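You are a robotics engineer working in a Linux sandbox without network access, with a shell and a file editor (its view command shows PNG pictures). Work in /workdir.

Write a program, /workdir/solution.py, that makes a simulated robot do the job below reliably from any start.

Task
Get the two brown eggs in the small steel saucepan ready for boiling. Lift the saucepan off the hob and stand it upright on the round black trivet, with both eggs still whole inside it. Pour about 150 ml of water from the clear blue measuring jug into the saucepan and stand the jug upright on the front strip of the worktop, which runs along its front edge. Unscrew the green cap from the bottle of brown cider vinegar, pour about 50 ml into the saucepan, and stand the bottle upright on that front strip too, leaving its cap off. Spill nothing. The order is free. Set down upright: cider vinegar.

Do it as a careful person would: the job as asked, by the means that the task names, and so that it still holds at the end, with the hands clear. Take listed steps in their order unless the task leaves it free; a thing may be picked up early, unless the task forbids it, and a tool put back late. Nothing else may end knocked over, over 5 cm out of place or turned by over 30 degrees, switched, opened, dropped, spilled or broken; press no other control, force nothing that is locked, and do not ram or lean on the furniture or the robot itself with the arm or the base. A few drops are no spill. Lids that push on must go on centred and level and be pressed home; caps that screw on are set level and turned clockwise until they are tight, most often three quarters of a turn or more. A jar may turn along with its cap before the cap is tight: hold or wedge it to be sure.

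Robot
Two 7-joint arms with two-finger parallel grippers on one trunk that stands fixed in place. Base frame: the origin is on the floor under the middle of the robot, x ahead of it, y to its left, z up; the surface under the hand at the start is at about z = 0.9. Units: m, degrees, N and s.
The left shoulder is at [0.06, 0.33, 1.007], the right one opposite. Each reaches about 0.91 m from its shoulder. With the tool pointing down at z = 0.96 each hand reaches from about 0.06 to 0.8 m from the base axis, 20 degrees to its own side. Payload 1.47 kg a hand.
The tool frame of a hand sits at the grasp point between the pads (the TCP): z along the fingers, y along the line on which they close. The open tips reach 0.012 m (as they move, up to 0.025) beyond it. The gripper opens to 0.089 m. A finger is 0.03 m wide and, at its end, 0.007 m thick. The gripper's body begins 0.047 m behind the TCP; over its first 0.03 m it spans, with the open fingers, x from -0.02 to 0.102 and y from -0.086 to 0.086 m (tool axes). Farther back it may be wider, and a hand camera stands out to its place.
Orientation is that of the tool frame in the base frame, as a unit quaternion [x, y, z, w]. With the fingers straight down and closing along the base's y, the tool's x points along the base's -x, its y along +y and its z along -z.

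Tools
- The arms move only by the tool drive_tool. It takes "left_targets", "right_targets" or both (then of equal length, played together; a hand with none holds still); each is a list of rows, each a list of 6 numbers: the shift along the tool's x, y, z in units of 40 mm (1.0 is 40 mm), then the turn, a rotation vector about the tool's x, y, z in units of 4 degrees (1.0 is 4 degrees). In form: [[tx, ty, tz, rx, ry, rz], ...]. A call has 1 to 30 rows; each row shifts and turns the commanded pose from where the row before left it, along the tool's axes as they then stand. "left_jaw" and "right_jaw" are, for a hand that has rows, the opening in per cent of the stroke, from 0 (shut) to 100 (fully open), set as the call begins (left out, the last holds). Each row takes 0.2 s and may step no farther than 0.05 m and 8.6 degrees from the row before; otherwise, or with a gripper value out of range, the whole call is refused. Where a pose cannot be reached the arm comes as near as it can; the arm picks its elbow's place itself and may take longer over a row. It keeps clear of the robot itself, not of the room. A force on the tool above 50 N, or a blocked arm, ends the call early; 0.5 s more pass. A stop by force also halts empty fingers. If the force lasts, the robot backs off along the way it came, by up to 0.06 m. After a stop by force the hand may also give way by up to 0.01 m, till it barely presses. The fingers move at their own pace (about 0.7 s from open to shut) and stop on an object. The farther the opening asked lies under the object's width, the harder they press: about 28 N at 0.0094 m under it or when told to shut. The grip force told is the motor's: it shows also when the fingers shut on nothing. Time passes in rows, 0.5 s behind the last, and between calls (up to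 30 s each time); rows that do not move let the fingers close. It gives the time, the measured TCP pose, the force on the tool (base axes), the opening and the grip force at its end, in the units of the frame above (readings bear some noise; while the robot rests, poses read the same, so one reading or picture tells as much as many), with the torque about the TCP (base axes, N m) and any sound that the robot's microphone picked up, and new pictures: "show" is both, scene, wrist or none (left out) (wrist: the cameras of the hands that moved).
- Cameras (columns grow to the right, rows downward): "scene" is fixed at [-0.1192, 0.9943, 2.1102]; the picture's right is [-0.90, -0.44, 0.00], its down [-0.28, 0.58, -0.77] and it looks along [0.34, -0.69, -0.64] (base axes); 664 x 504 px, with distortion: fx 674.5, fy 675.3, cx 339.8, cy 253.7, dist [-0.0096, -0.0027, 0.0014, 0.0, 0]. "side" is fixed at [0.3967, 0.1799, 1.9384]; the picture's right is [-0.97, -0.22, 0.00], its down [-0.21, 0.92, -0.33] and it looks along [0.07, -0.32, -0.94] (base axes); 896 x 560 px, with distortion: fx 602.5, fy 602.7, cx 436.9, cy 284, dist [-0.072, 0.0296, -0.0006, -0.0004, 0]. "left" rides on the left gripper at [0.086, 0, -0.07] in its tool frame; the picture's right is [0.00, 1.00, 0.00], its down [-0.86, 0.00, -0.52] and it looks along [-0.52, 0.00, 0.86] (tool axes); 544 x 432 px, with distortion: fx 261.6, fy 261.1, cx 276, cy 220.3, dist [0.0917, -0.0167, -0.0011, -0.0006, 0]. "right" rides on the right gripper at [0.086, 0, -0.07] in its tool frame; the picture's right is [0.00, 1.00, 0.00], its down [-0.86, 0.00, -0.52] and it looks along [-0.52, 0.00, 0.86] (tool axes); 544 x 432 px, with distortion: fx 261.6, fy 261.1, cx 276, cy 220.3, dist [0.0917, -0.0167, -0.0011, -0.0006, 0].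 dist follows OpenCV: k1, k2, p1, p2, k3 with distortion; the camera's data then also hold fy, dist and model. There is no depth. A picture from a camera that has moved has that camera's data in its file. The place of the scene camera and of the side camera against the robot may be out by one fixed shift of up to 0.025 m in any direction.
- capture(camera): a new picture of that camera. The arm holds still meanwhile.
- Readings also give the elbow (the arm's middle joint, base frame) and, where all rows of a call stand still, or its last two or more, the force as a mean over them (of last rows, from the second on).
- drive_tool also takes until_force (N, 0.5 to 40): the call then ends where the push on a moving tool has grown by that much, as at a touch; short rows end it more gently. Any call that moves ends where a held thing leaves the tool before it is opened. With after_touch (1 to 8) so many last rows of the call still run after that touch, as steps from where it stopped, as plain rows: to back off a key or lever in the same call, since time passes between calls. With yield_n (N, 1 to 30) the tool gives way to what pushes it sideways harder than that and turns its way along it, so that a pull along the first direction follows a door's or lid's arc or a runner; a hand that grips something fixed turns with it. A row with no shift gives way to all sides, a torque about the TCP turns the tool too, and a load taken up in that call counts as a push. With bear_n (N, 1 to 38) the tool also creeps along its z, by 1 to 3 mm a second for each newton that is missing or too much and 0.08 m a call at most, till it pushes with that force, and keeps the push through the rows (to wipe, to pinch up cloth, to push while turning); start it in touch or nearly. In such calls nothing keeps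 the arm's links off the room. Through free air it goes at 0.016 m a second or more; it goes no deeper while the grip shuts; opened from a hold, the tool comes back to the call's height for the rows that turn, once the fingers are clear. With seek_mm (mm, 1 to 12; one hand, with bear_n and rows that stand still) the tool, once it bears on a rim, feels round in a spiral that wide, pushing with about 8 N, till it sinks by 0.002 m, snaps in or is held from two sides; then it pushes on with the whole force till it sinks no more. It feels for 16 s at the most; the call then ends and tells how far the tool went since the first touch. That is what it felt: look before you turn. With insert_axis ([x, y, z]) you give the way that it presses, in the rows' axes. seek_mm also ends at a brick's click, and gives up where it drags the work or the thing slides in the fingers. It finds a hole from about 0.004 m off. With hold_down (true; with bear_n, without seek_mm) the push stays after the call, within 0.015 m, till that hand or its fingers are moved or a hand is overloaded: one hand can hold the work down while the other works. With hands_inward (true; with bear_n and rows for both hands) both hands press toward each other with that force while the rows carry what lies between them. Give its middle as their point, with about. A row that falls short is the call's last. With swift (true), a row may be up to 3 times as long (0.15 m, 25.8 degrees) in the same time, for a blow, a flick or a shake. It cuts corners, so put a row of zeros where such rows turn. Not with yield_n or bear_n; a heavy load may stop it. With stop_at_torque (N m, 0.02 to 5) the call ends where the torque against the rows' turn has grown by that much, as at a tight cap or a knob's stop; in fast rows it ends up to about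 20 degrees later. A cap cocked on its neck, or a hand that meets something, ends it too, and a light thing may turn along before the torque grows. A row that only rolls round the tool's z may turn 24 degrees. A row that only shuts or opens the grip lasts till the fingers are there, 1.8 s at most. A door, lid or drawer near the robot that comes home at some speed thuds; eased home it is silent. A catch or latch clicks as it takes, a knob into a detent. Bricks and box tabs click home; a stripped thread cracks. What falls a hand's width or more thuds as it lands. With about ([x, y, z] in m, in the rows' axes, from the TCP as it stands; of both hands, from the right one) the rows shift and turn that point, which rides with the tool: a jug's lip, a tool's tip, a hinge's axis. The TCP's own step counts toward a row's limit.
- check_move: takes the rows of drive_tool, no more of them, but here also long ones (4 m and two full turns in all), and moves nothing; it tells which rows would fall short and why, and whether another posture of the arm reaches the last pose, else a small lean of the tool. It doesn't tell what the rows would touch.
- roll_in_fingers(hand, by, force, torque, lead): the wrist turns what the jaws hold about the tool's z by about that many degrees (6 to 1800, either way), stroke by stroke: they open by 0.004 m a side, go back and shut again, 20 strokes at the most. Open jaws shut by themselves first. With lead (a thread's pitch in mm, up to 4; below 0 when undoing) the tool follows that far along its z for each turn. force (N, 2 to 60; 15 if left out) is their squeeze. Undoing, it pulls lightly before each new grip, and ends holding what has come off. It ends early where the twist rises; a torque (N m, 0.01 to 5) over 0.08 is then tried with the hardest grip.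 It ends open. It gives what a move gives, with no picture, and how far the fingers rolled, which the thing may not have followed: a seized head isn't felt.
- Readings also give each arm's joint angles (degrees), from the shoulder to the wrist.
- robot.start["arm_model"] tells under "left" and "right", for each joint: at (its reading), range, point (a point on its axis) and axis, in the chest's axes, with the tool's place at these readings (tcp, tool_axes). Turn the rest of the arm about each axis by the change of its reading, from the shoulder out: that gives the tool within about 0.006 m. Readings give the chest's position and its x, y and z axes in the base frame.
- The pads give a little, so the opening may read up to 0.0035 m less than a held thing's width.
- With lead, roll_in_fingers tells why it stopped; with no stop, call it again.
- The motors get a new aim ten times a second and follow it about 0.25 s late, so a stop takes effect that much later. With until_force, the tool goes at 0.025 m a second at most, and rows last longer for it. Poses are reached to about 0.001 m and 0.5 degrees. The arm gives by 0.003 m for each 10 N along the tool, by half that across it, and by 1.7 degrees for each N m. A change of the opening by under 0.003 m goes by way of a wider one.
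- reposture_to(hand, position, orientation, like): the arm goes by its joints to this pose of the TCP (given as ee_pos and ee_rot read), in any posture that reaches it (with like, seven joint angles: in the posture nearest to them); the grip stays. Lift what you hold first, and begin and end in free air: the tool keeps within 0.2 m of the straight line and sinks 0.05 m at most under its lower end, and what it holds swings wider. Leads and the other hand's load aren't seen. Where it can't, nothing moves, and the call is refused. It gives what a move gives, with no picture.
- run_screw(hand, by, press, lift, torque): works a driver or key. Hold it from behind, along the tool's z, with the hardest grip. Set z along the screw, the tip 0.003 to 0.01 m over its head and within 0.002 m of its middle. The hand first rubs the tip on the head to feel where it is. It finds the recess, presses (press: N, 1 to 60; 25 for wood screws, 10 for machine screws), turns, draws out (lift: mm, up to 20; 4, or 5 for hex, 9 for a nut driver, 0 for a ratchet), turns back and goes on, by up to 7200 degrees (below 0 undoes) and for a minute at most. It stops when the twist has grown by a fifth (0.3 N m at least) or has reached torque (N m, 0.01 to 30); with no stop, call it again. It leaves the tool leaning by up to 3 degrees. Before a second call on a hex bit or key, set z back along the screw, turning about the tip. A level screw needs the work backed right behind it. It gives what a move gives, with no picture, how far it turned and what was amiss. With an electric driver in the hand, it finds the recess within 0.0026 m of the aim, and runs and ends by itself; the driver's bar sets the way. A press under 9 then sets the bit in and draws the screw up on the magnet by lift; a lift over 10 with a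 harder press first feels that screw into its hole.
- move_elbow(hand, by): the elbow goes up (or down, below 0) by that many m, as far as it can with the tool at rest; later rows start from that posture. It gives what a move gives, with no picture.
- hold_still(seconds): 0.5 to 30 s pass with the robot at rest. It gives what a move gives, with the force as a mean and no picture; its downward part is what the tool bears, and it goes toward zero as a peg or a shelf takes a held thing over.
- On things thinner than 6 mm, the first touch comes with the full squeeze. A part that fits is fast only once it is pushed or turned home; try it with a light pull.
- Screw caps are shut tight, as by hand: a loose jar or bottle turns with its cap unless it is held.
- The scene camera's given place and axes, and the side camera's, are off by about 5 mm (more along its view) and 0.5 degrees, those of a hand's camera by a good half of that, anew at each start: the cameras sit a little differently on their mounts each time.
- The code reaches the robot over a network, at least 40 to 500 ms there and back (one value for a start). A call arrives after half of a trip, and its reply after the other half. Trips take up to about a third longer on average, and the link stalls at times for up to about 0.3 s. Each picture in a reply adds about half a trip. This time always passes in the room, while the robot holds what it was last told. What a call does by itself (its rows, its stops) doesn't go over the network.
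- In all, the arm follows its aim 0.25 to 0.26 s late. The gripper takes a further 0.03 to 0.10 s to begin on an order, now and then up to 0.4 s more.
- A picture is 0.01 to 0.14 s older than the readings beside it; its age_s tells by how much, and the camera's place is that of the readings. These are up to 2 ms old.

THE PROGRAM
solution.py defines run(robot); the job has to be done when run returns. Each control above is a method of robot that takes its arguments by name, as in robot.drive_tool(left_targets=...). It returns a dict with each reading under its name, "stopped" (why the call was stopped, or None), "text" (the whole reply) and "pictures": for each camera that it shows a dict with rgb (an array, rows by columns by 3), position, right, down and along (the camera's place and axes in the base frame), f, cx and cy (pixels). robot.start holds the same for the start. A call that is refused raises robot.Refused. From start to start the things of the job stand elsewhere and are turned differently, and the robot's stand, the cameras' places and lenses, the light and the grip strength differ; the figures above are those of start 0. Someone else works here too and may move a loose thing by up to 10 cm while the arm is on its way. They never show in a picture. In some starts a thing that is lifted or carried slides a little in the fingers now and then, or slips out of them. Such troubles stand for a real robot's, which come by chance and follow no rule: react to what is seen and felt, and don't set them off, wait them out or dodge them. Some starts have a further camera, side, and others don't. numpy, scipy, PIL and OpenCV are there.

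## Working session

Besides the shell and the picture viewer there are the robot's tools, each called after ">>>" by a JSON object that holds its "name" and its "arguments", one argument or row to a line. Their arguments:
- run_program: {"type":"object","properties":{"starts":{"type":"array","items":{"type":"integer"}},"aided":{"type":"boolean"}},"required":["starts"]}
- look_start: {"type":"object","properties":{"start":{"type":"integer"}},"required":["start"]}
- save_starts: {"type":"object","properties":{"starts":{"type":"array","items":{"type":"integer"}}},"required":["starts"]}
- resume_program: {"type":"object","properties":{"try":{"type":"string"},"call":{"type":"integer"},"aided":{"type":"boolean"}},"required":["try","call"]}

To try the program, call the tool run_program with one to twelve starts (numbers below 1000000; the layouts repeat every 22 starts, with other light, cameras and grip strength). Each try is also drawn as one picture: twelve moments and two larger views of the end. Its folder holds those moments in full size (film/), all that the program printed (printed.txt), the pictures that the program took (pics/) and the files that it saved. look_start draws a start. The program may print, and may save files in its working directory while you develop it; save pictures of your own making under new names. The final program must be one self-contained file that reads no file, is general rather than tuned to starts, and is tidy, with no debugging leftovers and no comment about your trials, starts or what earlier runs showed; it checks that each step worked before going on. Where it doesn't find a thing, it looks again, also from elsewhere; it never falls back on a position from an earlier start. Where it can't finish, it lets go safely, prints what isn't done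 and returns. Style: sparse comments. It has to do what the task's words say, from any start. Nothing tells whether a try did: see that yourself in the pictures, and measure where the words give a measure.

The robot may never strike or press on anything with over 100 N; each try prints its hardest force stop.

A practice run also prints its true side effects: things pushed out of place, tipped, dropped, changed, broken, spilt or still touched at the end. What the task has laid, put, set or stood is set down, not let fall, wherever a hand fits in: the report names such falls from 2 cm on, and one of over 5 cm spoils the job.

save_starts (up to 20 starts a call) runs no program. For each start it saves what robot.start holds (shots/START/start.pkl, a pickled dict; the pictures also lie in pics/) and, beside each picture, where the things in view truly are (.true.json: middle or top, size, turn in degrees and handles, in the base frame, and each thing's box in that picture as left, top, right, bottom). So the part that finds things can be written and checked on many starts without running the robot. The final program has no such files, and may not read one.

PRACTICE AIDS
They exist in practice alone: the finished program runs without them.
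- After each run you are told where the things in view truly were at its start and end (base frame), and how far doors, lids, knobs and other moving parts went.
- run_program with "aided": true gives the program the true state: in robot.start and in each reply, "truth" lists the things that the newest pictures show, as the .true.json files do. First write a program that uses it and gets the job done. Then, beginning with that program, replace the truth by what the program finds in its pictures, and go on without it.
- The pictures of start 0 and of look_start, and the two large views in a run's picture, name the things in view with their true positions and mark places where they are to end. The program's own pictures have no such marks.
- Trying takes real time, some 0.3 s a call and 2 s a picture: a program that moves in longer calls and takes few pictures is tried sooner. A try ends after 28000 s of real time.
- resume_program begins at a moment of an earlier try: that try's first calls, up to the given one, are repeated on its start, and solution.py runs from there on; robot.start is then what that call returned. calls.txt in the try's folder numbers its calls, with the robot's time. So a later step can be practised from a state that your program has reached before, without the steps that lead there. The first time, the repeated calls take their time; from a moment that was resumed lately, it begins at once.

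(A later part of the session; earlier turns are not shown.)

```bash
cd /workdir && cat src/job.py
```

```text
# ---------------------------------------------------------------- holds and paths

OUTLINES = {
    "pan": np.vstack([ring(PAN_RADIUS, 0, 24), pan_handle(np.linspace(0.09, PAN_LENGTH, 8)) - 0.008 * UP]),
    "jug": np.vstack([lathe(((0, JUG_FOOT), (JUG_HEIGHT, JUG_RADIUS)), 9),
                      [[-JUG_SPOUT, 0, JUG_HEIGHT], [-0.064, 0, 0.125], [0.1, 0, 0.025], [0.075, 0, 0.02]]]),
    "bottle": lathe(BOTTLE_PROFILE, 14),
    "cap": ring(CAP_RADIUS, 0)}

# A hold on a thing whose frame is turned by yaw: the tool's pose in that frame, the opening to come
# with (per cent), the width once shut, and the way out as shifts in that frame.
Grip = namedtuple("Grip", "name yaw tool jaw width exit")

# A vessel pours along its -x. The lip stands back from the pan's middle, first upright and then tipped.
# Up to dry_tilt nothing flows; beyond it well under flow ml for each degree.
Vessel = namedtuple("Vessel", "liquid amount lip back most_turn dry_tilt last_tilt flow weighings")
VESSELS = {"jug": Vessel("water", 150, (-JUG_SPOUT, 0, JUG_HEIGHT), (0.11, 0.025), 160, 54, 82, 17, 1),
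           "bottle": Vessel("vinegar", 50, (-0.012, 0, BOTTLE_HEIGHT), (0.13, 0.02), 95, 75, 92, 38, 2)}
NEWTON_PER_ML = 0.00981
LEAST_WEIGHT = 1.2
CARRY_MARGIN = 0.03
AWKWARD = 5.5


def pan_grip():
    """The handle's tail bears on the gripper's body, which keeps the pan level."""
    return Grip("pan", 0, shift(*pan_handle(0.11)) @ pointing(180, 47.5), 50, 0.026, [0.045 * UP, 0.1 * UP])


def jug_top_grip(side):
    """From above, with one finger inside the wall and one outside the handle."""
    tool = shift(0.078, 0, 0.108) @ turn("y", 4.7) @ pointing(90 * side, 90)
    return Grip("jug", 0, tool, 80, 0.05, [-0.07 * tool[:3, 2], -0.13 * tool[:3, 2] - (0.03, 0, 0)])


def jug_side_grip(side):
    """From the side, with one finger through the handle."""
    back = -0.07 * way(90 * side)
    return Grip("jug", 0, shift(0.095, 0, 0.08) @ pointing(90 * side, 10), 36, 0.01, [back, back + 0.14 * UP])


def bottle_grip(heading, side):
    back = -0.09 * way(90 * side)
    return Grip("bottle", heading - 90 * side, shift(z=0.09) @ pointing(90 * side, 10), 100, 0.064,
                [back, back + 0.15 * UP])


def cap_grip(heading):
    return Grip("cap", heading, shift(z=CAP_HEIGHT + 0.005) @ pointing(0, 90), 55, 0.031, [0.03 * UP, 0.07 * UP])


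def way_out(grip, foot):
    """The tool's poses from its hold on a thing that stands at foot to the pose from which it looks."""
    return [foot @ shift(*step) @ grip.tool for step in [0 * UP, *grip.exit]]


def low_path(room, name, start, end, keys=7):
    """Poses that take an upright thing from over start to over end, as low as is safe."""
    line = np.array([between(start, end, part) for part in np.linspace(0, 1, 4 * keys - 3)])
    lift = room.lift_needed(carried(line, OUTLINES[name]), (name,), CARRY_MARGIN)
    return [raised(line[i], lift[max(i - 3, 0):i + 4].max()) for i in range(0, len(line), 4)]


def tipped(room, grip, heading, tilt):
    """The pose of a held vessel that is tipped toward the pan along the heading."""
    vessel = VESSELS[grip.name]
    lip = room.things["pan"][:3, 3] - way(heading) * np.interp(tilt, (10, vessel.dry_tilt - 5), vessel.back)
    pose = standing(lip, 0, heading + 180) @ turn("y", -tilt) @ shift(*np.negative(vessel.lip))
    hand = carried(pose @ grip.tool, HAND_SPHERES[:, :3]) - (HAND_SPHERES[:, 3:] + 0.008) * UP
    points = np.vstack([carried(pose, OUTLINES[grip.name]), hand])
    return raised(pose, room.lift_needed(points, (grip.name,), np.interp(tilt, (20, 55), (CARRY_MARGIN, 0.018))))


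def crowding(room, name, foot, skip=()):
    """A cost for standing a thing close to others; infinite where it would touch them."""
    gap = room.gap_to_things(carried(foot, OUTLINES[name]) * (1, 1, 0), (name, *skip)).min()
    return 4 * np.exp(-gap / 0.04) if gap > 0.02 else np.inf


def height_cost(path):
    return 15 * (max(pose[2, 3] for pose in path) - WORKTOP)


def best_first(*rankings):
    return sorted((plan for plans in rankings for plan in plans), key=lambda plan: plan.cost)


# ---------------------------------------------------------------- the job

Step = namedtuple("Step", "goal done do")


class Job:
    def __init__(self, robot):
        self.body, self.room = Body(robot), Room()
        self.planner = Planner(self.body, self.room)
        self.eyes = Eyes(self.body, self.room)
        self.holds, self.lifted_from = {}, {}
        self.full, self.poured = {}, set()
        self.dry_tilts = {name: vessel.dry_tilt for name, vessel in VESSELS.items()}
        self.surveyed = False

    def place_of(self, grip):
        return self.room.things[grip.name] @ turn("z", grip.yaw)

    def in_hand(self, hand):
        return self.body.pose(hand) @ np.linalg.inv(self.holds[hand].tool)

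    # ---- looking

    def enter_any(self, hand, routes):
        options = [Option(route, 0.2 * rank) for rank, route in enumerate(routes)]
        return self.body.enter(self.planner.rank(hand, options)).option.route

    def survey(self):
        """Finds everything afresh, from more places while something is missing."""
        views = []
        for x, y, z in ((0.41, 0.22, 1.29), (0.33, 0.4, 1.3), (0.45, 0.14, 1.33)):
            for hand in HANDS:
                places = [shift(x, (y + aside) * SIDE[hand], z) for aside in (0, 0.04, 0.08)]
                route = self.enter_any(hand, [[at @ pointing(0, 59), shift(0.06) @ at @ pointing(0, 35)] for at in places])
                views.append(self.eyes.take(hand))
                self.body.follow(hand, route[1:])
                views.append(self.eyes.take(hand))
            missing = self.eyes.find_all(views)
            if not missing:
                break
        else:
            raise Trouble("could not find " + ", ".join(missing))
        self.surveyed = True
        for hand in HANDS:
            self.stand_by(hand)

    def stand_by(self, hand):
        """Puts a hand aside, high up, where its camera sees the trivet."""
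        y = self.room.things["trivet"][1, 3]
        self.enter_any(hand, [[shift(x, y + aside * SIDE[hand], 1.27) @ turn("x", -22 * SIDE[hand]) @ pointing(0, 59)]
                              for aside in (0.38, 0.33, 0.45) for x in (0.38, 0.44)])
        self.body.call("move_elbow", hand=hand, by=0.2)

    def locate(self, name, view):
        if not self.eyes.find(name, view):
            raise Trouble(f"lost sight of the {name}")

    def has_moved(self, hand, name):
        """Finds a thing anew with the hand that looks straight at it."""
        before = self.room.things[name]
        self.locate(name, self.eyes.take(hand))
        off, twist = apart(before, self.room.things[name])
        return off > 0.015 or twist > 10

    def watch(self, holder, name):
        """Tells whether the idle hand sees that a thing has moved, and if so notes its new place."""
        self.room.things[self.holds[holder].name] = self.in_hand(holder)
        view = self.eyes.take(OTHER[holder])
        moved = self.eyes.sees_change(name, view, 0.02)
        if moved:
            self.locate(name, view)
        return moved

    # ---- taking and setting down

    def take(self, name, make_plans):
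        """Looks at a thing twice on the way to it, plans anew if it has moved, and closes the hand on it."""
        tolerance = 0.01
        for _ in range(5):
            plan = self.body.enter(make_plans())
            hand, grip = plan.hand, plan.option.grip
            if self.has_moved(hand, name):
                continue
            _, near, far = way_out(grip, self.place_of(grip))
            self.body.go(hand, near, jaw=grip.jaw)
            if tolerance > 0.02 or not self.eyes.sees_change(name, self.eyes.take(hand), tolerance):
                self.close_on(hand, grip, self.place_of(grip))
                if abs(self.body.jaw(hand, 0) - grip.width) > 0.005:
                    raise Trouble(f"missed the {name}")
                return plan
            tolerance += 0.008
            self.body.go(hand, far)
        raise Trouble(f"the {name} does not stay in place")

    def close_on(self, hand, grip, foot):
        grasp, near, _ = way_out(grip, foot)
        self.body.go_exactly(hand, near)
        self.holds[hand] = grip
        self.body.go(hand, grasp, step=0.01, until_force=6)

    def lift(self, hand):
        name = self.holds[hand].name
        self.lifted_from[hand] = self.room.things[name]
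        self.body.go(hand, raised(self.body.pose(hand), CARRY_MARGIN), step=0.006)
        if not self.bears_load(hand):
            del self.lifted_from[hand]
            raise Trouble(f"the {name} did not come up")

    def grasps(self, hand):
        return abs(self.body.width(hand) - self.holds[hand].width) < 0.008

    def bears_load(self, hand):
        return self.body.weigh(hand, 1) > LEAST_WEIGHT and self.grasps(hand)

    def carry(self, hand, end):
        grip = self.holds[hand]
        path = low_path(self.room, grip.name, self.in_hand(hand), end)
        self.body.go(hand, *[pose @ grip.tool for pose in path], step=0.025, swing=6, gentle=True)

    def lower(self, hand, height):
        """Lowers what the hand holds till it stands; tells how far above that height this was."""
        clearance = self.in_hand(hand)[2, 3] - height
        if clearance > CARRY_MARGIN + 0.015:
            self.body.go(hand, raised(self.body.pose(hand), CARRY_MARGIN + 0.005 - clearance), step=0.02, gentle=True)
        depth = self.in_hand(hand)[2, 3] - height + 0.025
        self.body.follow(hand, [raised(self.body.pose(hand), -depth)], step=0.003, until_force=3.5)
        return self.in_hand(hand)[2, 3] - height

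    def set_down(self, hand, foot):
        grip = self.holds[hand]
        above = self.lower(hand, foot[2, 3])
        if not -0.012 < above < CARRY_MARGIN + 0.008:
            raise Trouble(f"the {grip.name} did not come to stand where it should")
        rest = self.in_hand(hand)
        self.room.things[grip.name] = standing(rest[:2, 3], foot[2, 3], yaw_of(rest) * (grip.name in HANDLED))
        self.release(hand)

    def release(self, hand):
        foot, grip = self.in_hand(hand), self.holds.pop(hand)
        self.lifted_from.pop(hand, None)
        self.body.jaw(hand, grip.jaw)
        _, near, far = way_out(grip, foot)
        self.body.go(hand, near, step=0.015)
        self.body.go(hand, far)

    def strip_places(self, name, yaw, toward):
        """Free places on the front strip, each with a cost that favours this yaw and this y."""
        places = []
        for depth, y, spin in product((0, -0.035, 0.035), np.arange(-0.68, 0.69, 0.04), range(-120, 121, 40)):
            foot = standing((self.room.edge + STRIP_MIDDLE + depth, y), WORKTOP, yaw + spin)
            places.append((crowding(self.room, name, foot) + 15 * abs(depth) + 4 * abs(y - toward) + abs(spin) / 200, foot))
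        return sorted((place for place in places if np.isfinite(place[0])), key=lambda place: place[0])

    def plans_to_stand(self, hand, places):
        grip, here, options = self.holds[hand], self.in_hand(hand), []
        for cost, foot in places:
            if apart(here, foot)[1] < 165:
                path = low_path(self.room, grip.name, here, foot)
                route = [pose @ grip.tool for pose in path] + way_out(grip, foot)
                options.append(Option(route, cost + height_cost(path), grip, foot))
        return self.planner.rank(hand, options, (grip.name,), lead_in=False)

    def stand_on_strip(self, hand, toward=None, places=None):
        grip, here = self.holds[hand], self.in_hand(hand)
        places = places or self.strip_places(grip.name, yaw_of(here), here[1, 3] if toward is None else toward)
        plans = []
        for begin in range(0, len(places), 120):
            if not plans or plans[0].cost > places[begin][0] + 3:
                plans = best_first(plans, self.plans_to_stand(hand, places[begin:begin + 120]))
        if not plans:
            raise Trouble(f"no free place for the {grip.name}")
        self.carry(hand, plans[0].option.aim)
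        self.set_down(hand, plans[0].option.aim)
        self.has_moved(hand, grip.name)
        self.stand_by(hand)

    def grips_for(self, name, hand):
        if name == "jug":
            return [grip(side) for grip in (jug_top_grip, jug_side_grip) for side in (1, -1)]
        outward = bearing(self.room.things[name][:3, 3] - self.body.arms[hand].shoulder)
        return [bottle_grip(outward + by, side) for by in range(-75, 76, 15) for side in (1, -1)]

    def plans_to_take(self, name, hand):
        options = [Option(way_out(grip, self.place_of(grip))[::-1], 0, grip) for grip in self.grips_for(name, hand)]
        return self.planner.rank(hand, options, (name,))

    def move_to_strip(self, name, places=None):
        plan = self.take(name, lambda: best_first(*(self.plans_to_take(name, hand) for hand in HANDS)))
        self.lift(plan.hand)
        self.stand_on_strip(plan.hand, places=places)

    def make_handy(self, name, make_plans):
        """Where a thing stands awkwardly for these plans, stands it beside the trivet first."""
        def cost_from(foot):
            self.room.things[name] = foot
            return min((plan.cost for plan in make_plans()), default=np.inf)

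        here, trivet = self.room.things[name], self.room.things["trivet"]
        as_it_is = cost_from(here)
        if as_it_is < AWKWARD:
            return
        side = np.sign(here[1, 3] - trivet[1, 3])
        feet = [standing((self.room.edge + STRIP_MIDDLE, trivet[1, 3] + side * aside), WORKTOP, yaw)
                for aside, yaw in (product([0.25], range(0, 360, 30)) if name in HANDLED else product((0.15, 0.2, -0.2), [0]))]
        places = [(cost_from(foot) + crowding(self.room, name, foot), foot) for foot in feet]
        places = [(cost, foot @ turn("z", spin)) for cost, foot in places if cost < as_it_is - 1.5
                  for spin in ([0] if name in HANDLED else range(0, 360, 30))]
        self.room.things[name] = here
        if places:
            self.move_to_strip(name, places)

    # ---- the cap

    def cap_on_bottle(self):
        return raised(self.room.things["bottle"], CAP_TOP - CAP_HEIGHT)

    def plans_to_unscrew(self, hand):
        """The hand looks down at the cap from two sides before it closes on it."""
        options = []
        for heading, spin in product(range(0, 360, 30), (100, -100)):
            first, second = (way_out(cap_grip(0), self.cap_on_bottle() @ turn("z", heading + by)) for by in (spin, 0))
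            options.append(Option([first[2], second[2], second[0]], 0, cap_grip(heading)))
        return self.planner.rank(hand, options, ("bottle",))

    def plans_to_steady(self):
        return best_first(*(self.plans_to_take("bottle", hand) for hand in HANDS if self.plans_to_unscrew(OTHER[hand])))

    def uncap(self):
        self.make_handy("bottle", self.plans_to_steady)
        holder = self.take("bottle", self.plans_to_steady).hand
        opener = OTHER[holder]
        self.room.things["bottle"] = standing(self.in_hand(holder)[:2, 3], WORKTOP)

        route, _, grip, _ = self.body.enter(self.plans_to_unscrew(opener)).option
        first_view = self.eyes.take(opener)
        self.body.go(opener, route[1], jaw=grip.jaw)
        if not self.eyes.centre_on_cap([first_view, self.eyes.take(opener)]):
            raise Trouble("could not see the cap")
        self.close_on(opener, grip, self.cap_on_bottle() @ turn("z", grip.yaw))
        self.unscrew(opener)
        self.body.go(opener, raised(self.body.pose(opener), 0.035), step=0.007, until_force=6)
        if not self.grasps(opener):
            raise Trouble("the cap did not come off")
        self.room.capped = False
        self.lifted_from[opener] = self.cap_on_bottle()
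        self.release(holder)
        self.stand_by(holder)
        self.stand_on_strip(opener, self.room.things["bottle"][1, 3] + 0.16 * SIDE[opener])

    def unscrew(self, hand):
        for force in (40, 50, 60):
            reply = self.body.call("roll_in_fingers", hand=hand, by=-900, force=force, torque=2.5, lead=-3)
            if "come off" in reply["text"]:
                return
        raise Trouble("the cap does not unscrew")

    # ---- the saucepan

    def on_trivet(self, yaw):
        return standing(self.room.things["trivet"][:2, 3], TRIVET_TOP, yaw)

    def routes_to_trivet(self, start):
        grip, options = pan_grip(), []
        for spin in range(-90, 91, 15):
            foot = self.on_trivet(180 + spin)
            cost = crowding(self.room, "pan", foot, ("trivet",)) + abs(spin - 15) / 45
            if np.isfinite(cost):
                path = low_path(self.room, "pan", start, foot)
                options.append(Option([pose @ grip.tool for pose in path] + way_out(grip, foot), cost, grip, 180 + spin))
        return options

    def plans_for_pan(self):
        foot = self.room.things["pan"]
        options = [option._replace(route=way_out(pan_grip(), foot)[::-1] + option.route)
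                   for option in self.routes_to_trivet(foot)]
        return best_first(*(self.planner.rank(hand, options, ("pan",)) for hand in HANDS))

    def move_pan(self):
        plan = self.take("pan", self.plans_for_pan)
        hand, yaw = plan.hand, plan.option.aim
        self.lift(hand)
        self.watch(hand, "trivet")
        for _ in range(4):
            self.carry(hand, self.on_trivet(yaw))
            if not self.watch(hand, "trivet"):
                break
            plans = self.planner.rank(hand, self.routes_to_trivet(self.in_hand(hand)), ("pan",), lead_in=False)
            yaw = plans[0].option.aim if plans else yaw
        self.set_down(hand, self.on_trivet(yaw))
        self.has_moved(hand, "pan")
        self.stand_by(hand)

    def pan_is_placed(self):
        return distance(self.room.things["pan"], self.room.things["trivet"]) < 0.03

    # ---- pouring

    def pour_route(self, grip, start, heading):
        tilts = np.linspace(0, VESSELS[grip.name].last_tilt, 6)
        poses = [tipped(self.room, grip, heading, tilt) for tilt in tilts]
        path = low_path(self.room, grip.name, start, poses[0])
        overhang = max(self.room.edge + 0.035 - poses[0][0, 3], 0)
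        cost = height_cost(path + poses[:1]) + 2 * distance(start, poses[0]) + 20 * overhang
        return Option([pose @ grip.tool for pose in path + poses], cost, grip, heading)

    def plans_to_pour(self, name):
        rankings = []
        for hand in HANDS:
            options = []
            for grip, heading in product(self.grips_for(name, hand), range(0, 360, 15 if name == "jug" else 20)):
                foot = self.place_of(grip)
                if abs(wrap(heading + 180 - yaw_of(foot))) < VESSELS[name].most_turn:
                    option = self.pour_route(grip, foot, heading)
                    options.append(option._replace(route=way_out(grip, foot)[::-1] + option.route))
            rankings.append(self.planner.rank(hand, options, (name,)))
        return best_first(*rankings)

    def pour(self, name):
        self.make_handy(name, lambda: self.plans_to_pour(name))
        plan = self.take(name, lambda: self.plans_to_pour(name))
        hand, grip, heading = plan.hand, plan.option.grip, plan.option.aim
        home = self.room.things[name][1, 3]
        self.lift(hand)
        weight = self.weight(hand, 5)
        self.watch(hand, "pan")
        self.carry(hand, tipped(self.room, grip, heading, 0))
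        if abs(self.weight(hand, 5) - weight) > 0.4:
            raise Trouble(f"the {name} has slid down in the fingers")
        if name not in self.full:
            self.full[name] = self.weight(hand, 30, VESSELS[name].weighings + 1)
        if self.watch(hand, "pan"):
            raise Trouble("the pan has moved")
        self.dose(hand, heading)
        self.stand_on_strip(hand, home)

    def dose(self, hand, heading):
        """Tips the vessel in steps, and weighs it after each, till enough has gone into the pan."""
        name = self.holds[hand].name
        vessel = VESSELS[name]
        try:
            self.tip(hand, heading, self.dry_tilts[name], 3)
            while (missing := self.still_to_pour(hand)) > 5:
                if self.tilt(hand) > vessel.last_tilt:
                    raise Trouble(f"not enough {vessel.liquid} comes out")
                self.dry_tilts[name] = self.tilt(hand) - 2
                self.tip(hand, heading, self.tilt(hand) + min(missing / vessel.flow, 7), 0.8)
                self.body.call("hold_still", seconds=5)
        finally:
            if self.grasps(hand):
                self.tip(hand, heading, 0, 4)
        if self.gone(hand, 15) < vessel.amount - 20:
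            raise Trouble(f"too little {vessel.liquid} has gone into the pan")
        self.poured.add(name)
        print(f"Poured {vessel.amount - missing:.0f} ml of {vessel.liquid}.")

    def tilt(self, hand):
        return np.degrees(np.arccos(min(self.in_hand(hand)[2, 2], 1)))

    def tip(self, hand, heading, tilt, swing):
        grip, now = self.holds[hand], self.tilt(hand)
        tilts = np.linspace(now, tilt, int(abs(tilt - now) / 5) + 2)[1:]
        route = [tipped(self.room, grip, heading, tilt) @ grip.tool for tilt in tilts]
        self.body.go(hand, *route, step=0.02, swing=swing, gentle=True)

    def weight(self, hand, seconds, times=1):
        weights = [self.body.weigh(hand, seconds) for _ in range(times)]
        if min(weights) < LEAST_WEIGHT or np.ptp(weights) > 0.2:
            raise Trouble(f"the {self.holds[hand].name} does not hang freely in the hand")
        return np.mean(weights)

    def gone(self, hand, seconds, times=1):
        """How many ml have left the held vessel."""
        name = self.holds[hand].name
        volume = (self.full[name] - self.weight(hand, seconds, times)) / NEWTON_PER_ML
        if volume < -40:
            raise Trouble(f"the {name} does not hang freely in the hand")
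        return volume

    def still_to_pour(self, hand):
        """In ml. The less is missing, the longer the weighing."""
        vessel = VESSELS[self.holds[hand].name]
        for seconds, times, enough in ((4, 1, vessel.amount - 12), (15, 1, 20), (30, vessel.weighings, 0)):
            missing = vessel.amount - self.gone(hand, seconds, times)
            if missing > enough:
                break
        return missing

    def is_on_strip(self, name):
        return abs(self.room.things[name][0, 3] - self.room.edge - STRIP_MIDDLE) < 0.06

    # ---- all steps

    def steps(self):
        return [
            Step("unscrew the cap", lambda: not self.room.capped, self.uncap),
            Step("stand the saucepan on the trivet", self.pan_is_placed, self.move_pan),
            Step("pour the water", lambda: "jug" in self.poured, lambda: self.pour("jug")),
            Step("stand the jug on the strip", lambda: self.is_on_strip("jug"), lambda: self.move_to_strip("jug")),
            Step("pour the vinegar", lambda: "bottle" in self.poured, lambda: self.pour("bottle")),
            Step("stand the bottle on the strip", lambda: self.is_on_strip("bottle"),
                 lambda: self.move_to_strip("bottle"))]

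    def put_away(self, hand):
        """Stands a carried thing on the strip, or the saucepan where it stood before."""
        grip, weight = self.holds[hand], self.body.weigh(hand, 2)
        self.body.go(hand, raised(self.body.pose(hand), 0.015), step=0.006)
        if self.body.weigh(hand, 2) > weight + 0.5:
            # It had slid down in the fingers till it rested on something.
            self.holds[hand] = grip._replace(tool=raised(grip.tool, CARRY_MARGIN))
        if grip.name == "pan":
            self.carry(hand, self.lifted_from[hand])
            self.set_down(hand, self.lifted_from[hand])
        else:
            self.stand_on_strip(hand)

    def free_hands(self):
        """Sets down whatever is still carried, lets go and backs away."""
        for hand in sorted(self.holds, key=lambda hand: hand in self.lifted_from):
            try:
                if hand in self.lifted_from and self.grasps(hand):
                    self.put_away(hand)
            except Trouble as trouble:
                print(trouble)
                if hand in self.holds and self.grasps(hand):
                    self.lower(hand, WORKTOP)
            if hand in self.holds:
                self.release(hand)

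    def open_steps(self):
        return [step for step in self.steps() if not (self.surveyed and step.done())]

    def work(self):
        """Does the open steps; after trouble, and at the end, it looks at everything again. Tells what is left."""
        for _ in range(8):
            try:
                self.free_hands()
                self.survey()
                if not self.open_steps():
                    return []
                while steps := self.open_steps():
                    steps[0].do()
                    if not steps[0].done():
                        raise Trouble(f"failed to {steps[0].goal}")
            except (Trouble, self.body.robot.Refused) as trouble:
                print("Trying again:", trouble)
                self.planner.whim += 1
        try:
            self.free_hands()
        except (Trouble, self.body.robot.Refused) as trouble:
            print(trouble)
        return [step.goal for step in self.open_steps()] or ["check the result"]


def run(robot):
    undone = Job(robot).work()
    print("Not done: " + "; ".join(undone) if undone else "The eggs are ready for boiling.")
```

```bash
cd /workdir && cat src/vision.py; cat src/dev.py
```

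```text
# ---------------------------------------------------------------- pictures

def blur(image, sigma):
    return cv2.GaussianBlur(image, (0, 0), sigma)


def slopes(image):
    return [cv2.Sobel(image, cv2.CV_32F, *order, scale=1 / 8) for order in ((1, 0), (0, 1))]


def ramp(values, low, high):
    return np.clip((values - low) / (high - low), 0, 1)


class View:
    """A hand camera's picture, undistorted, as maps of edges and colours at any blur."""

    def __init__(self, picture):
        self.lens = np.array([[picture["f"], 0, picture["cx"]], [0, picture["fy"], picture["cy"]], [0, 0, 1]])
        self.size = picture["rgb"].shape[1::-1]
        source = cv2.initUndistortRectifyMap(self.lens, np.array(picture["dist"], float), None, self.lens, self.size, cv2.CV_32FC2)[0]
        rgb = cv2.remap(picture["rgb"].astype(np.float32), source, None, cv2.INTER_LINEAR, borderMode=cv2.BORDER_REPLICATE)
        self.logs = np.log(blur(rgb, 0.8) + 10)
        self.free_depth = np.where(np.all((source > 2) & (source < np.subtract(self.size, 3)), -1), 9, 0).astype(np.float32)
        camera = shift(*picture["position"])
        camera[:3, :3] = np.transpose([picture["right"], picture["down"], picture["along"]])
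        self.eye, self.to_camera = camera[:3, 3], np.linalg.inv(camera)
        self.maps = {}

    def pixels(self, in_camera):
        return in_camera[..., :2] / np.maximum(in_camera[..., 2:], 0.01) * np.diag(self.lens)[:2] + self.lens[:2, 2]

    def cover(self, free_depth, points):
        """Marks what lies behind the convex body that these points span as hidden."""
        in_camera = carried(self.to_camera, points)
        if in_camera[:, 2].min() > 0.01:
            mask = cv2.fillConvexPoly(np.zeros(free_depth.shape, np.uint8), cv2.convexHull(np.int32(self.pixels(in_camera))), 1)
            np.minimum(free_depth, in_camera[:, 2].mean(), out=free_depth, where=mask > 0)

    def map(self, cue, sigma):
        if (cue, sigma) not in self.maps:
            self.maps[cue, sigma] = self.make_map(cue, sigma)
        return self.maps[cue, sigma]

    def make_map(self, cue, sigma):
        """Edges give twice their direction, and steps in colour their direction, as complex numbers up to 1."""
        red, green, blue = np.moveaxis(self.logs, -1, 0)
        if cue == "edge":
            u, v = slopes(self.logs)
            uu, vv, uv = (blur((a * b).mean(-1), sigma) for a, b in ((u, u), (v, v), (u, v)))
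            return (uu - vv + 2j * uv) / (0.5 * (uu + vv + blur(uu + vv, 2 * sigma)) + 0.0003 / sigma)
        if cue == "green":
            return blur(ramp(green - np.maximum(red, blue), 0.1, 0.35), sigma)
        if cue == "orange":
            return blur(ramp(red - green, 0.3, 0.55) * ramp(green - blue, 0.05, 0.25), sigma)
        level, faint = {"bluer": (blue - red, 0.04), "darker": (-green, 0.1),
                        "greener": (green - np.maximum(red, blue), 0.06)}[cue]
        u, v = slopes(blur(level, sigma) * (sigma ** 2 + 1) ** 0.5)
        power = u * u + v * v
        return -(u + 1j * v) / np.sqrt(0.5 * (power + blur(power, 2 * sigma)) + faint ** 2)

    def read(self, marks, feet, sigma, free_depth):
        """For each foot and mark, how well the picture agrees there, and the mark's weight if it is in sight."""
        to_camera = self.to_camera @ feet
        in_camera = carried(to_camera, marks.points)
        u, v = np.moveaxis(np.clip(self.pixels(in_camera), 0, np.subtract(self.size, 1.001)), -1, 0)
        field, i, j = self.map(marks.cue, sigma), v.astype(int), u.astype(int)
        a, b = v - i, u - j
        values = ((1 - a) * ((1 - b) * field[i, j] + b * field[i, j + 1])
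                  + a * ((1 - b) * field[i + 1, j] + b * field[i + 1, j + 1]))
        if marks.normals is not None:
            normals = marks.normals @ np.swapaxes(to_camera[:, :3, :3], 1, 2)
            across = normals[..., 0] - 1j * normals[..., 1]
            values = (values * (across / (np.abs(across) + 1e-12)) ** (2 if marks.cue == "edge" else 1)).real
        return values, marks.weights * ((in_camera[..., 2] > 0.02) & (in_camera[..., 2] < free_depth[i, j]))


# ---------------------------------------------------------------- how the things look

# Points in a thing's own frame where a cue should show, with the outward normals of the planes of sight.
# Eyes are the camera's places in that frame, one for each pose that is tried.
Marks = namedtuple("Marks", "cue points normals weights")


def loop(eyes, points):
    tangents = np.roll(points, -1, 0) - np.roll(points, 1, 0)
    return points, np.cross(tangents, eyes[:, None] - points), np.ones((len(eyes), len(points)))


def wall_end(eyes, points, slope, facing):
    """The part of a wall's round end where that wall faces the eye, or where it does not."""
    points, normals, _ = loop(eyes, points)
    outward = points * (1, 1, 0) / np.hypot(points[:, :1], points[:, 1:2]) - slope * UP
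    return points, normals, 1.0 * ((np.sum(outward * (eyes[:, None] - points), -1) > 0) == facing)


def flanks(eyes, low, high, count):
    """Both sides of a cone's outline; low and high are (height, radius)."""
    heights, radii = np.linspace(low, high, 2 * count + 1)[1::2].T
    slope = (high[1] - low[1]) / (high[0] - low[0])
    cosine = (low[1] + slope * (eyes[:, 2:] - low[0])) / (np.hypot(eyes[:, :1], eyes[:, 1:2]) + 1e-9)
    angles = np.arctan2(eyes[:, 1:2], eyes[:, :1]) + np.arccos(np.clip(cosine, -1, 1)) * np.repeat([1, -1], count)
    spokes = way(np.degrees(angles))
    points = spokes * np.tile(radii, 2)[:, None] + np.outer(np.tile(heights, 2), UP)
    return points, spokes - slope * UP, np.repeat(1.0 * (np.abs(cosine) < 1), 2 * count, 1)


def bar(eyes, middle, half_width, half_thickness):
    """Both sides of a bar that runs through these points in the xz plane."""
    normals = np.cross(np.gradient(middle, axis=0), eyes[:, None] - middle)
    normals /= np.linalg.norm(normals, axis=-1, keepdims=True)
    offsets = normals * np.hypot(half_width * normals[..., 1:2], half_thickness * np.hypot(normals[..., :1], normals[..., 2:]))
    return np.hstack([middle + offsets, middle - offsets]), np.hstack([normals, -normals]), np.ones((len(eyes), 2 * len(middle)))


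def joined(*parts):
    points, normals, weights = zip(*parts)
    points = [np.broadcast_to(p, n.shape) for p, n in zip(points, normals)]
    return np.hstack(points), np.hstack(normals), np.hstack(weights)


def outline(eyes, low, high, around, along, rim=None):
    slope = (high[1] - low[1]) / (high[0] - low[0])
    rim = ring(high[1], high[0], around) if rim is None else rim
    return joined(wall_end(eyes, ring(low[1], low[0], around), slope, True), flanks(eyes, low, high, along),
                  wall_end(eyes, rim, slope, False))


def patch(eyes, points):
    return points, None, np.ones((len(eyes), len(points)))


# Each look is a list of (importance, agreement that counts as full, marks).

def trivet_look(eyes, turned):
    return [(2, 1, Marks("darker", *outline(eyes, (0, 0.093), (0.018, 0.091), 40, 1))),
            (1, 1, Marks("edge", *loop(eyes, ring(0.087, 0.014, 40))))]


def pan_look(eyes, turned):
    opening = np.vstack([ring(radius, PAN_HEIGHT, count) for radius, count in ((0.012, 3), (0.035, 10), (0.058, 16))])
    wall = joined(wall_end(eyes, ring(0.069, 0.006, 24), 0, True), flanks(eyes, (0.01, 0.072), (0.075, 0.072), 3))
    look = [(4, 1, Marks("edge", *loop(eyes, ring(0.0725, PAN_HEIGHT, 40)))), (0.5, 1, Marks("edge", *wall)),
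            (1.5, 0.08, Marks("orange", *patch(eyes, opening)))]
    if turned:
        look.append((2, 1, Marks("edge", *bar(eyes, pan_handle(np.linspace(0.095, 0.22, 14)), 0.0105, 0.005))))
    return look


JUG_HANDLE = np.array([(x, 0, 0.13) for x in (0.067, 0.073, 0.079, 0.085)] + [(0.092, 0, 0.124)]
                      + [(0.095, 0, z) for z in np.linspace(0.113, 0.04, 7)])


def jug_look(eyes, turned):
    rim = ring(0.0592, 0, 40)
    if turned:
        rim /= np.cos(np.radians(np.maximum(35 - np.abs(np.arange(0, 360, 9) - 180), 0)))[:, None]
    rim += JUG_HEIGHT * UP
    edge = outline(eyes, (0.002, JUG_FOOT), (JUG_HEIGHT, JUG_RADIUS), 32, 8, rim)
    look = [(3, 1, Marks("bluer", *edge)), (1, 1, Marks("edge", *edge)), (1, 1, Marks("edge", *loop(eyes, rim)))]
    if turned:
        handle = bar(eyes, JUG_HANDLE, 0.011, 0.006)
        look += [(1.2, 1, Marks("bluer", *handle)), (0.6, 1, Marks("edge", *handle))]
    return look


def bottle_look(eyes):
    body = joined(flanks(eyes, (0.005, 0.0318), (0.137, 0.0318), 9), wall_end(eyes, ring(0.031, 0.003, 16), 0, True))
    vinegar = joined(flanks(eyes, (0.105, 0.0318), (0.125, 0.0318), 4), wall_end(eyes, ring(0.0315, 0.118, 16), 0, True))
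    shoulder = joined(loop(eyes, ring(0.0305, 0.135, 16)), flanks(eyes, (0.14, 0.031), (0.2, 0.0135), 5))
    return [(2, 1, Marks("edge", *body)), (0.8, 1, Marks("darker", *vinegar)), (0.8, 1, Marks("edge", *shoulder))]


def closure_look(eyes, turned):
    return [(2, 1, Marks("greener", *outline(eyes, (0.213, 0.0155), (0.235, 0.0155), 16, 3))),
            (1, 0.8, Marks("green", *patch(eyes, ring(0.008, 0.228, 6))))]


def capped_bottle_look(eyes, turned):
    return bottle_look(eyes) + closure_look(eyes, turned)


def open_bottle_look(eyes, turned):
    band = ring(0.0145, 0.215, 16)
    neck = joined(loop(eyes, band), loop(eyes, ring(0.012, BOTTLE_HEIGHT, 12)), flanks(eyes, (0.2, 0.0135), (0.233, 0.0135), 3))
    return bottle_look(eyes) + [(1, 1, Marks("edge", *neck)), (0.8, 0.3, Marks("green", *patch(eyes, band)))]


def cap_look(eyes, turned):
    return [(2, 1, Marks("greener", *outline(eyes, (0.001, CAP_RADIUS), (CAP_HEIGHT - 0.001, CAP_RADIUS), 16, 2))),
            (1, 0.8, Marks("green", *patch(eyes, ring(0.008, CAP_HEIGHT / 2, 6))))]


# ---------------------------------------------------------------- finding

CHANCE = 0.2
LEAST_AGREEMENT = {"trivet": 0.42, "pan": 0.6, "jug": 0.5, "bottle": 0.44, "cap": 0.6}
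OPAQUE = {"pan": lathe(((0, 0.07), (PAN_HEIGHT, PAN_RADIUS)), 2), "bottle": lathe(BOTTLE_PROFILE[:2], 2)}
BALL = np.vstack([ring(np.cos(a), np.sin(a), 8) for a in np.radians([-75, -40, 0, 40, 75])])
HOB_LINES = (0.277, 0.293)
Match = namedtuple("Match", "sure score agreement sight foot")


class Search:
    """Matches one thing's look against some views."""

    def __init__(self, room, name, views, look=None):
        self.room, self.name, self.views = room, name, views
        self.look = look or {"trivet": trivet_look, "pan": pan_look, "jug": jug_look, "cap": cap_look,
                             "bottle": capped_bottle_look if room.capped else open_bottle_look}[name]
        self.free_depths = [view.free_depth.copy() for view in views]
        for other in OPAQUE.keys() & room.things.keys() - {name}:
            for view, free_depth in zip(views, self.free_depths):
                view.cover(free_depth, carried(room.things[other], OPAQUE[other]))

    def feet(self, places):
        """Poses from rows of x, y and yaw, each on what lies there."""
        feet = np.tile(shift(z=WORKTOP), (len(places), 1, 1))
        feet[:, :3, 0], feet[:, :3, 1], feet[:, :2, 3] = way(places[:, 2]), way(places[:, 2] + 90), places[:, :2]
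        if self.name == "pan":
            trivet = self.room.things.get("trivet", shift(9))
            feet[np.linalg.norm(places[:, :2] - trivet[:2, 3], axis=1) < TRIVET_RADIUS, 2, 3] = TRIVET_TOP
            feet[places[:, 0] > self.room.edge + 0.35, 2, 3] = HOB_TOP
        return feet

    def judge(self, feet, step, turned):
        """For each pose, the agreement beyond chance and the share of the look in sight, summed over the views."""
        scores, sight = np.zeros(len(feet)), np.full(len(feet), 1e-9)
        for view, free_depth in zip(self.views, self.free_depths):
            eyes = np.einsum("ni,nij->nj", view.eye - feet[:, :3, 3], feet[:, :3, :3])
            reach = max(np.linalg.norm(eyes - 0.1 * UP, axis=1).min(), 0.15)
            sigma = int(np.clip(round(0.5 * view.lens[0, 0] * step / reach), 1, 8))
            look = self.look(eyes, turned)
            total = sum(importance for importance, _, _ in look)
            for importance, full, marks in look:
                values, weights = view.read(marks, feet, sigma, free_depth)
                seen = weights.sum(1) + 1e-9
                share = importance / total * seen / np.maximum(marks.weights.sum(1), 1)
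                scores += share * (np.minimum((values * weights).sum(1) / seen / full, 1) - CHANCE)
                sight += share
        return scores, sight

    def best_of(self, places, step, turned):
        return places[self.judge(self.feet(places), step, turned)[0].argmax()]

    def climb(self, place, step, turned, times=2):
        around = np.array(sorted(product(range(-2, 3), range(-2, 3), range(-2, 3) if turned else [0]), key=np.linalg.norm))
        for _ in range(times):
            place = self.best_of(place + around * (step, step, 500 * step), step, turned)
        return place

    def settle(self, place, trust=0.0):
        """The match within about 0.015 m of this place."""
        turned = self.name in HANDLED
        feet = self.feet(self.climb(self.climb(place, 0.003, turned), 0.001, turned)[None])
        (score,), (sight,) = self.judge(feet, 0.003, turned)
        agreement = CHANCE + score / sight
        return Match(sight > 0.35 and agreement + trust > LEAST_AGREEMENT[self.name], score, agreement, sight, feet[0])

    def within(self, xs, ys):
        step = 0.007 if self.name in ("bottle", "cap") else 0.01
        grid = np.stack(np.meshgrid(np.arange(*xs, step), np.arange(*ys, step), [0]), -1)[:, :, 0]
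        places = grid.reshape(-1, 3)
        scores = np.hstack([self.judge(self.feet(part), step, False)[0] for part in np.array_split(places, 1 + len(places) // 2500)])
        if self.name != "pan":
            scores[self.room.gap_to_things(places, THINGS[THINGS.index(self.name):]) < 0.01] = -1
        peaks = np.flatnonzero(scores == cv2.dilate(scores.reshape(grid.shape[:2]), np.ones((5, 5))).ravel())
        matches = []
        for place in places[peaks[np.argsort(-scores[peaks])[:6]]]:
            place = self.climb(place, 0.004, False, 1)
            if self.name in HANDLED:
                place = self.best_of(place + np.outer(np.arange(0, 360, 3), (0, 0, 1)), 0.004, True)
            matches.append(self.settle(place))
        return max(matches, key=lambda match: (match.sure, match.score))

    def as_before(self):
        foot = self.room.things[self.name]
        return self.settle(np.r_[foot[:2, 3], yaw_of(foot)], 0.05)

    def nearby(self):
        x, y = self.room.things[self.name][:2, 3]
        return self.within((max(x - 0.13, self.room.edge), x + 0.131), (y - 0.13, y + 0.131))

    def anywhere(self):
        return self.within((self.room.edge + 0.01, self.room.edge + (0.7 if self.name == "pan" else 0.32)), (-0.75, 0.75))

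    def unless_as_before(self, match):
        """The match at the place last noted, unless this one is clearly better."""
        if self.name not in self.room.things:
            return match
        before = self.as_before()
        return match if match.sure and 0.8 * match.score > before.score else before


def line_strengths(views, xs):
    """How clearly a line along y shows at each x, at the worktop's height."""
    ys = np.arange(-0.7, 0.7, 0.01)
    points, feet = np.outer(ys, (0, 1, 0)), np.array([shift(x, 0, WORKTOP) for x in xs])
    total, seen = np.zeros(len(xs)), np.full(len(xs), 20.0)
    for view in views:
        normals = np.cross((0, 1, 0), view.eye - feet[:, None, :3, 3] - points)
        values, weights = view.read(Marks("edge", points, normals, np.ones(len(ys))), feet, 1, view.free_depth)
        total += (values * weights).sum(1)
        seen += weights.sum(1)
    return total / seen


class Eyes:
    """Finds the worktop's edge and the things in the hand cameras' pictures, and notes them in the room."""

    def __init__(self, body, room):
        self.body, self.room = body, room

    def take(self, hand):
        """A new view, with the robot's own fingers and its other arm marked as hiding what lies behind."""
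        view = View(self.body.picture(hand))
        tool, half = self.body.pose(hand), self.body.width(hand) / 2
        for side in (1, -1):
            pad = product((-0.017, 0.017), (half - 0.002, half + 0.012), (-0.03, 0.027 - 0.25 * half))
            link = product((-0.02, 0.02), (half, half + 0.028), (-0.035, -0.008 - 0.25 * half))
            base = product((-0.02, 0.02), (0.03, 0.09), (-0.05, -0.045))
            for corners in (list(pad), [*link, *base]):
                view.cover(view.free_depth, carried(tool, np.multiply(corners, (1, side, 1))))
        view.cover(view.free_depth, carried(tool, np.array(list(product((-0.02, 0.036), (-0.07, 0.07), (-0.05, -0.048))))))
        for centre, radius in zip(self.body.spheres(OTHER[hand]), ARM_RADII):
            view.cover(view.free_depth, centre + radius * BALL)
        return view

    def note(self, name, match):
        if match.sure:
            self.room.things[name] = match.foot
        return match.sure

    def find_edge(self, views):
        """The worktop's edge is the line that has the hob's front behind it."""
        xs = np.arange(0.12, 0.48, 0.002)
        scores = np.mean([line_strengths(views, xs + depth) for depth in (0, *HOB_LINES)], 0)
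        if scores.max() > 0.35:
            self.room.edge = xs[scores.argmax()]
        return self.room.edge is not None

    def find_all(self, views):
        """Tells what it could not find."""
        if not self.find_edge(views):
            return ["worktop"]
        missing = []
        for name in THINGS:
            if name != "cap" or not self.room.capped:
                search = Search(self.room, name, views)
                if not self.note(name, search.unless_as_before(search.anywhere())):
                    missing.append(name)
        return [name for name in missing if name != "cap"]

    def find(self, name, view):
        return self.note(name, Search(self.room, name, [view]).nearby())

    def sees_change(self, name, view, tolerance):
        """Whether a view, poor as it may be, speaks clearly against the place noted for a thing."""
        search = Search(self.room, name, [view])
        match = search.unless_as_before(search.nearby())
        return match.sight > 0.35 and (match.agreement < 0.3 or distance(match.foot, self.room.things[name]) > tolerance)

    def centre_on_cap(self, views):
        """The views differ by a turn about the bottle. The camera's own error turns along, and so drops out."""
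        matches = [Search(self.room, "bottle", [view], closure_look).as_before() for view in views]
        if not all(match.sure for match in matches):
            return False
        turns = [turn("z", bearing(view.to_camera[0, :3]))[:2, :2] for view in views]
        terms = np.vstack([np.hstack([np.eye(2), spin]) for spin in turns])
        solution = np.linalg.solve(terms, np.hstack([match.foot[:2, 3] for match in matches]))
        self.room.things["bottle"] = standing(solution[:2], WORKTOP)
        return True


import json as _json, sys as _sys, time as _time, traceback as _traceback


class Logged:
    def __init__(self, robot):
        self._robot, self.start, self.Refused = robot, robot.start, robot.Refused
        self._file, self._n, self._t0 = open("log.jsonl", "w"), 0, _time.time()
        self._write("start", {}, robot.start)

    def _write(self, name, args, reply):
        stack = [f.name for f in _traceback.extract_stack()[:-2] if f.name not in ("<module>", "run", "call", "work", "<lambda>", "<listcomp>", "control", "_run")][-5:]
        args = {k: (len(v) if k.endswith("targets") else v) for k, v in args.items()}
        keep = {k: v for k, v in reply.items() if k not in ("pictures", "text", "arm_model", "truth", "chest axes", "chest position")}
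        truth = {t["name"]: [t.get("centre", t.get("top")), t.get("yaw"), t.get("tilt")] for t in reply.get("truth", []) if "knob" not in t["name"]}
        self._file.write(_json.dumps(dict(n=self._n, real=round(_time.time() - self._t0), call=name, args=args, stack=stack, reply=keep, truth=truth, text=reply.get("text", "") if name not in ("capture", "hold_still", "start") else ""), default=lambda o: np.asarray(o).tolist()) + "\n")
        self._file.flush()

    def note(self, **what):
        self._file.write(_json.dumps(dict(n=self._n, note=what), default=lambda o: np.asarray(o).round(4).tolist()) + "\n")

    def __getattr__(self, name):
        def control(**args):
            try:
                reply = getattr(self._robot, name)(**args)
            except self.Refused as e:
                self.note(refused=name, why=str(e), args=args)
                raise
            self._n += 1
            self._write(name, args, reply)
            return reply
        return control


_note = Eyes.note


def _noted(self, name, match):
    self.body.robot.note(found=name, sure=bool(match.sure), at=match.foot[:3, 3], yaw=round(yaw_of(match.foot), 1), agree=round(match.agreement, 2), sight=round(match.sight, 2), edge=self.room.edge)
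    return _note(self, name, match)


Eyes.note = _noted
_sees = Eyes.sees_change


def _seen(self, name, view, tolerance):
    change = _sees(self, name, view, tolerance)
    self.body.robot.note(checked=name, change=bool(change))
    return change


Eyes.sees_change = _seen
_run = run


def run(robot):
    _run(Logged(robot))
```

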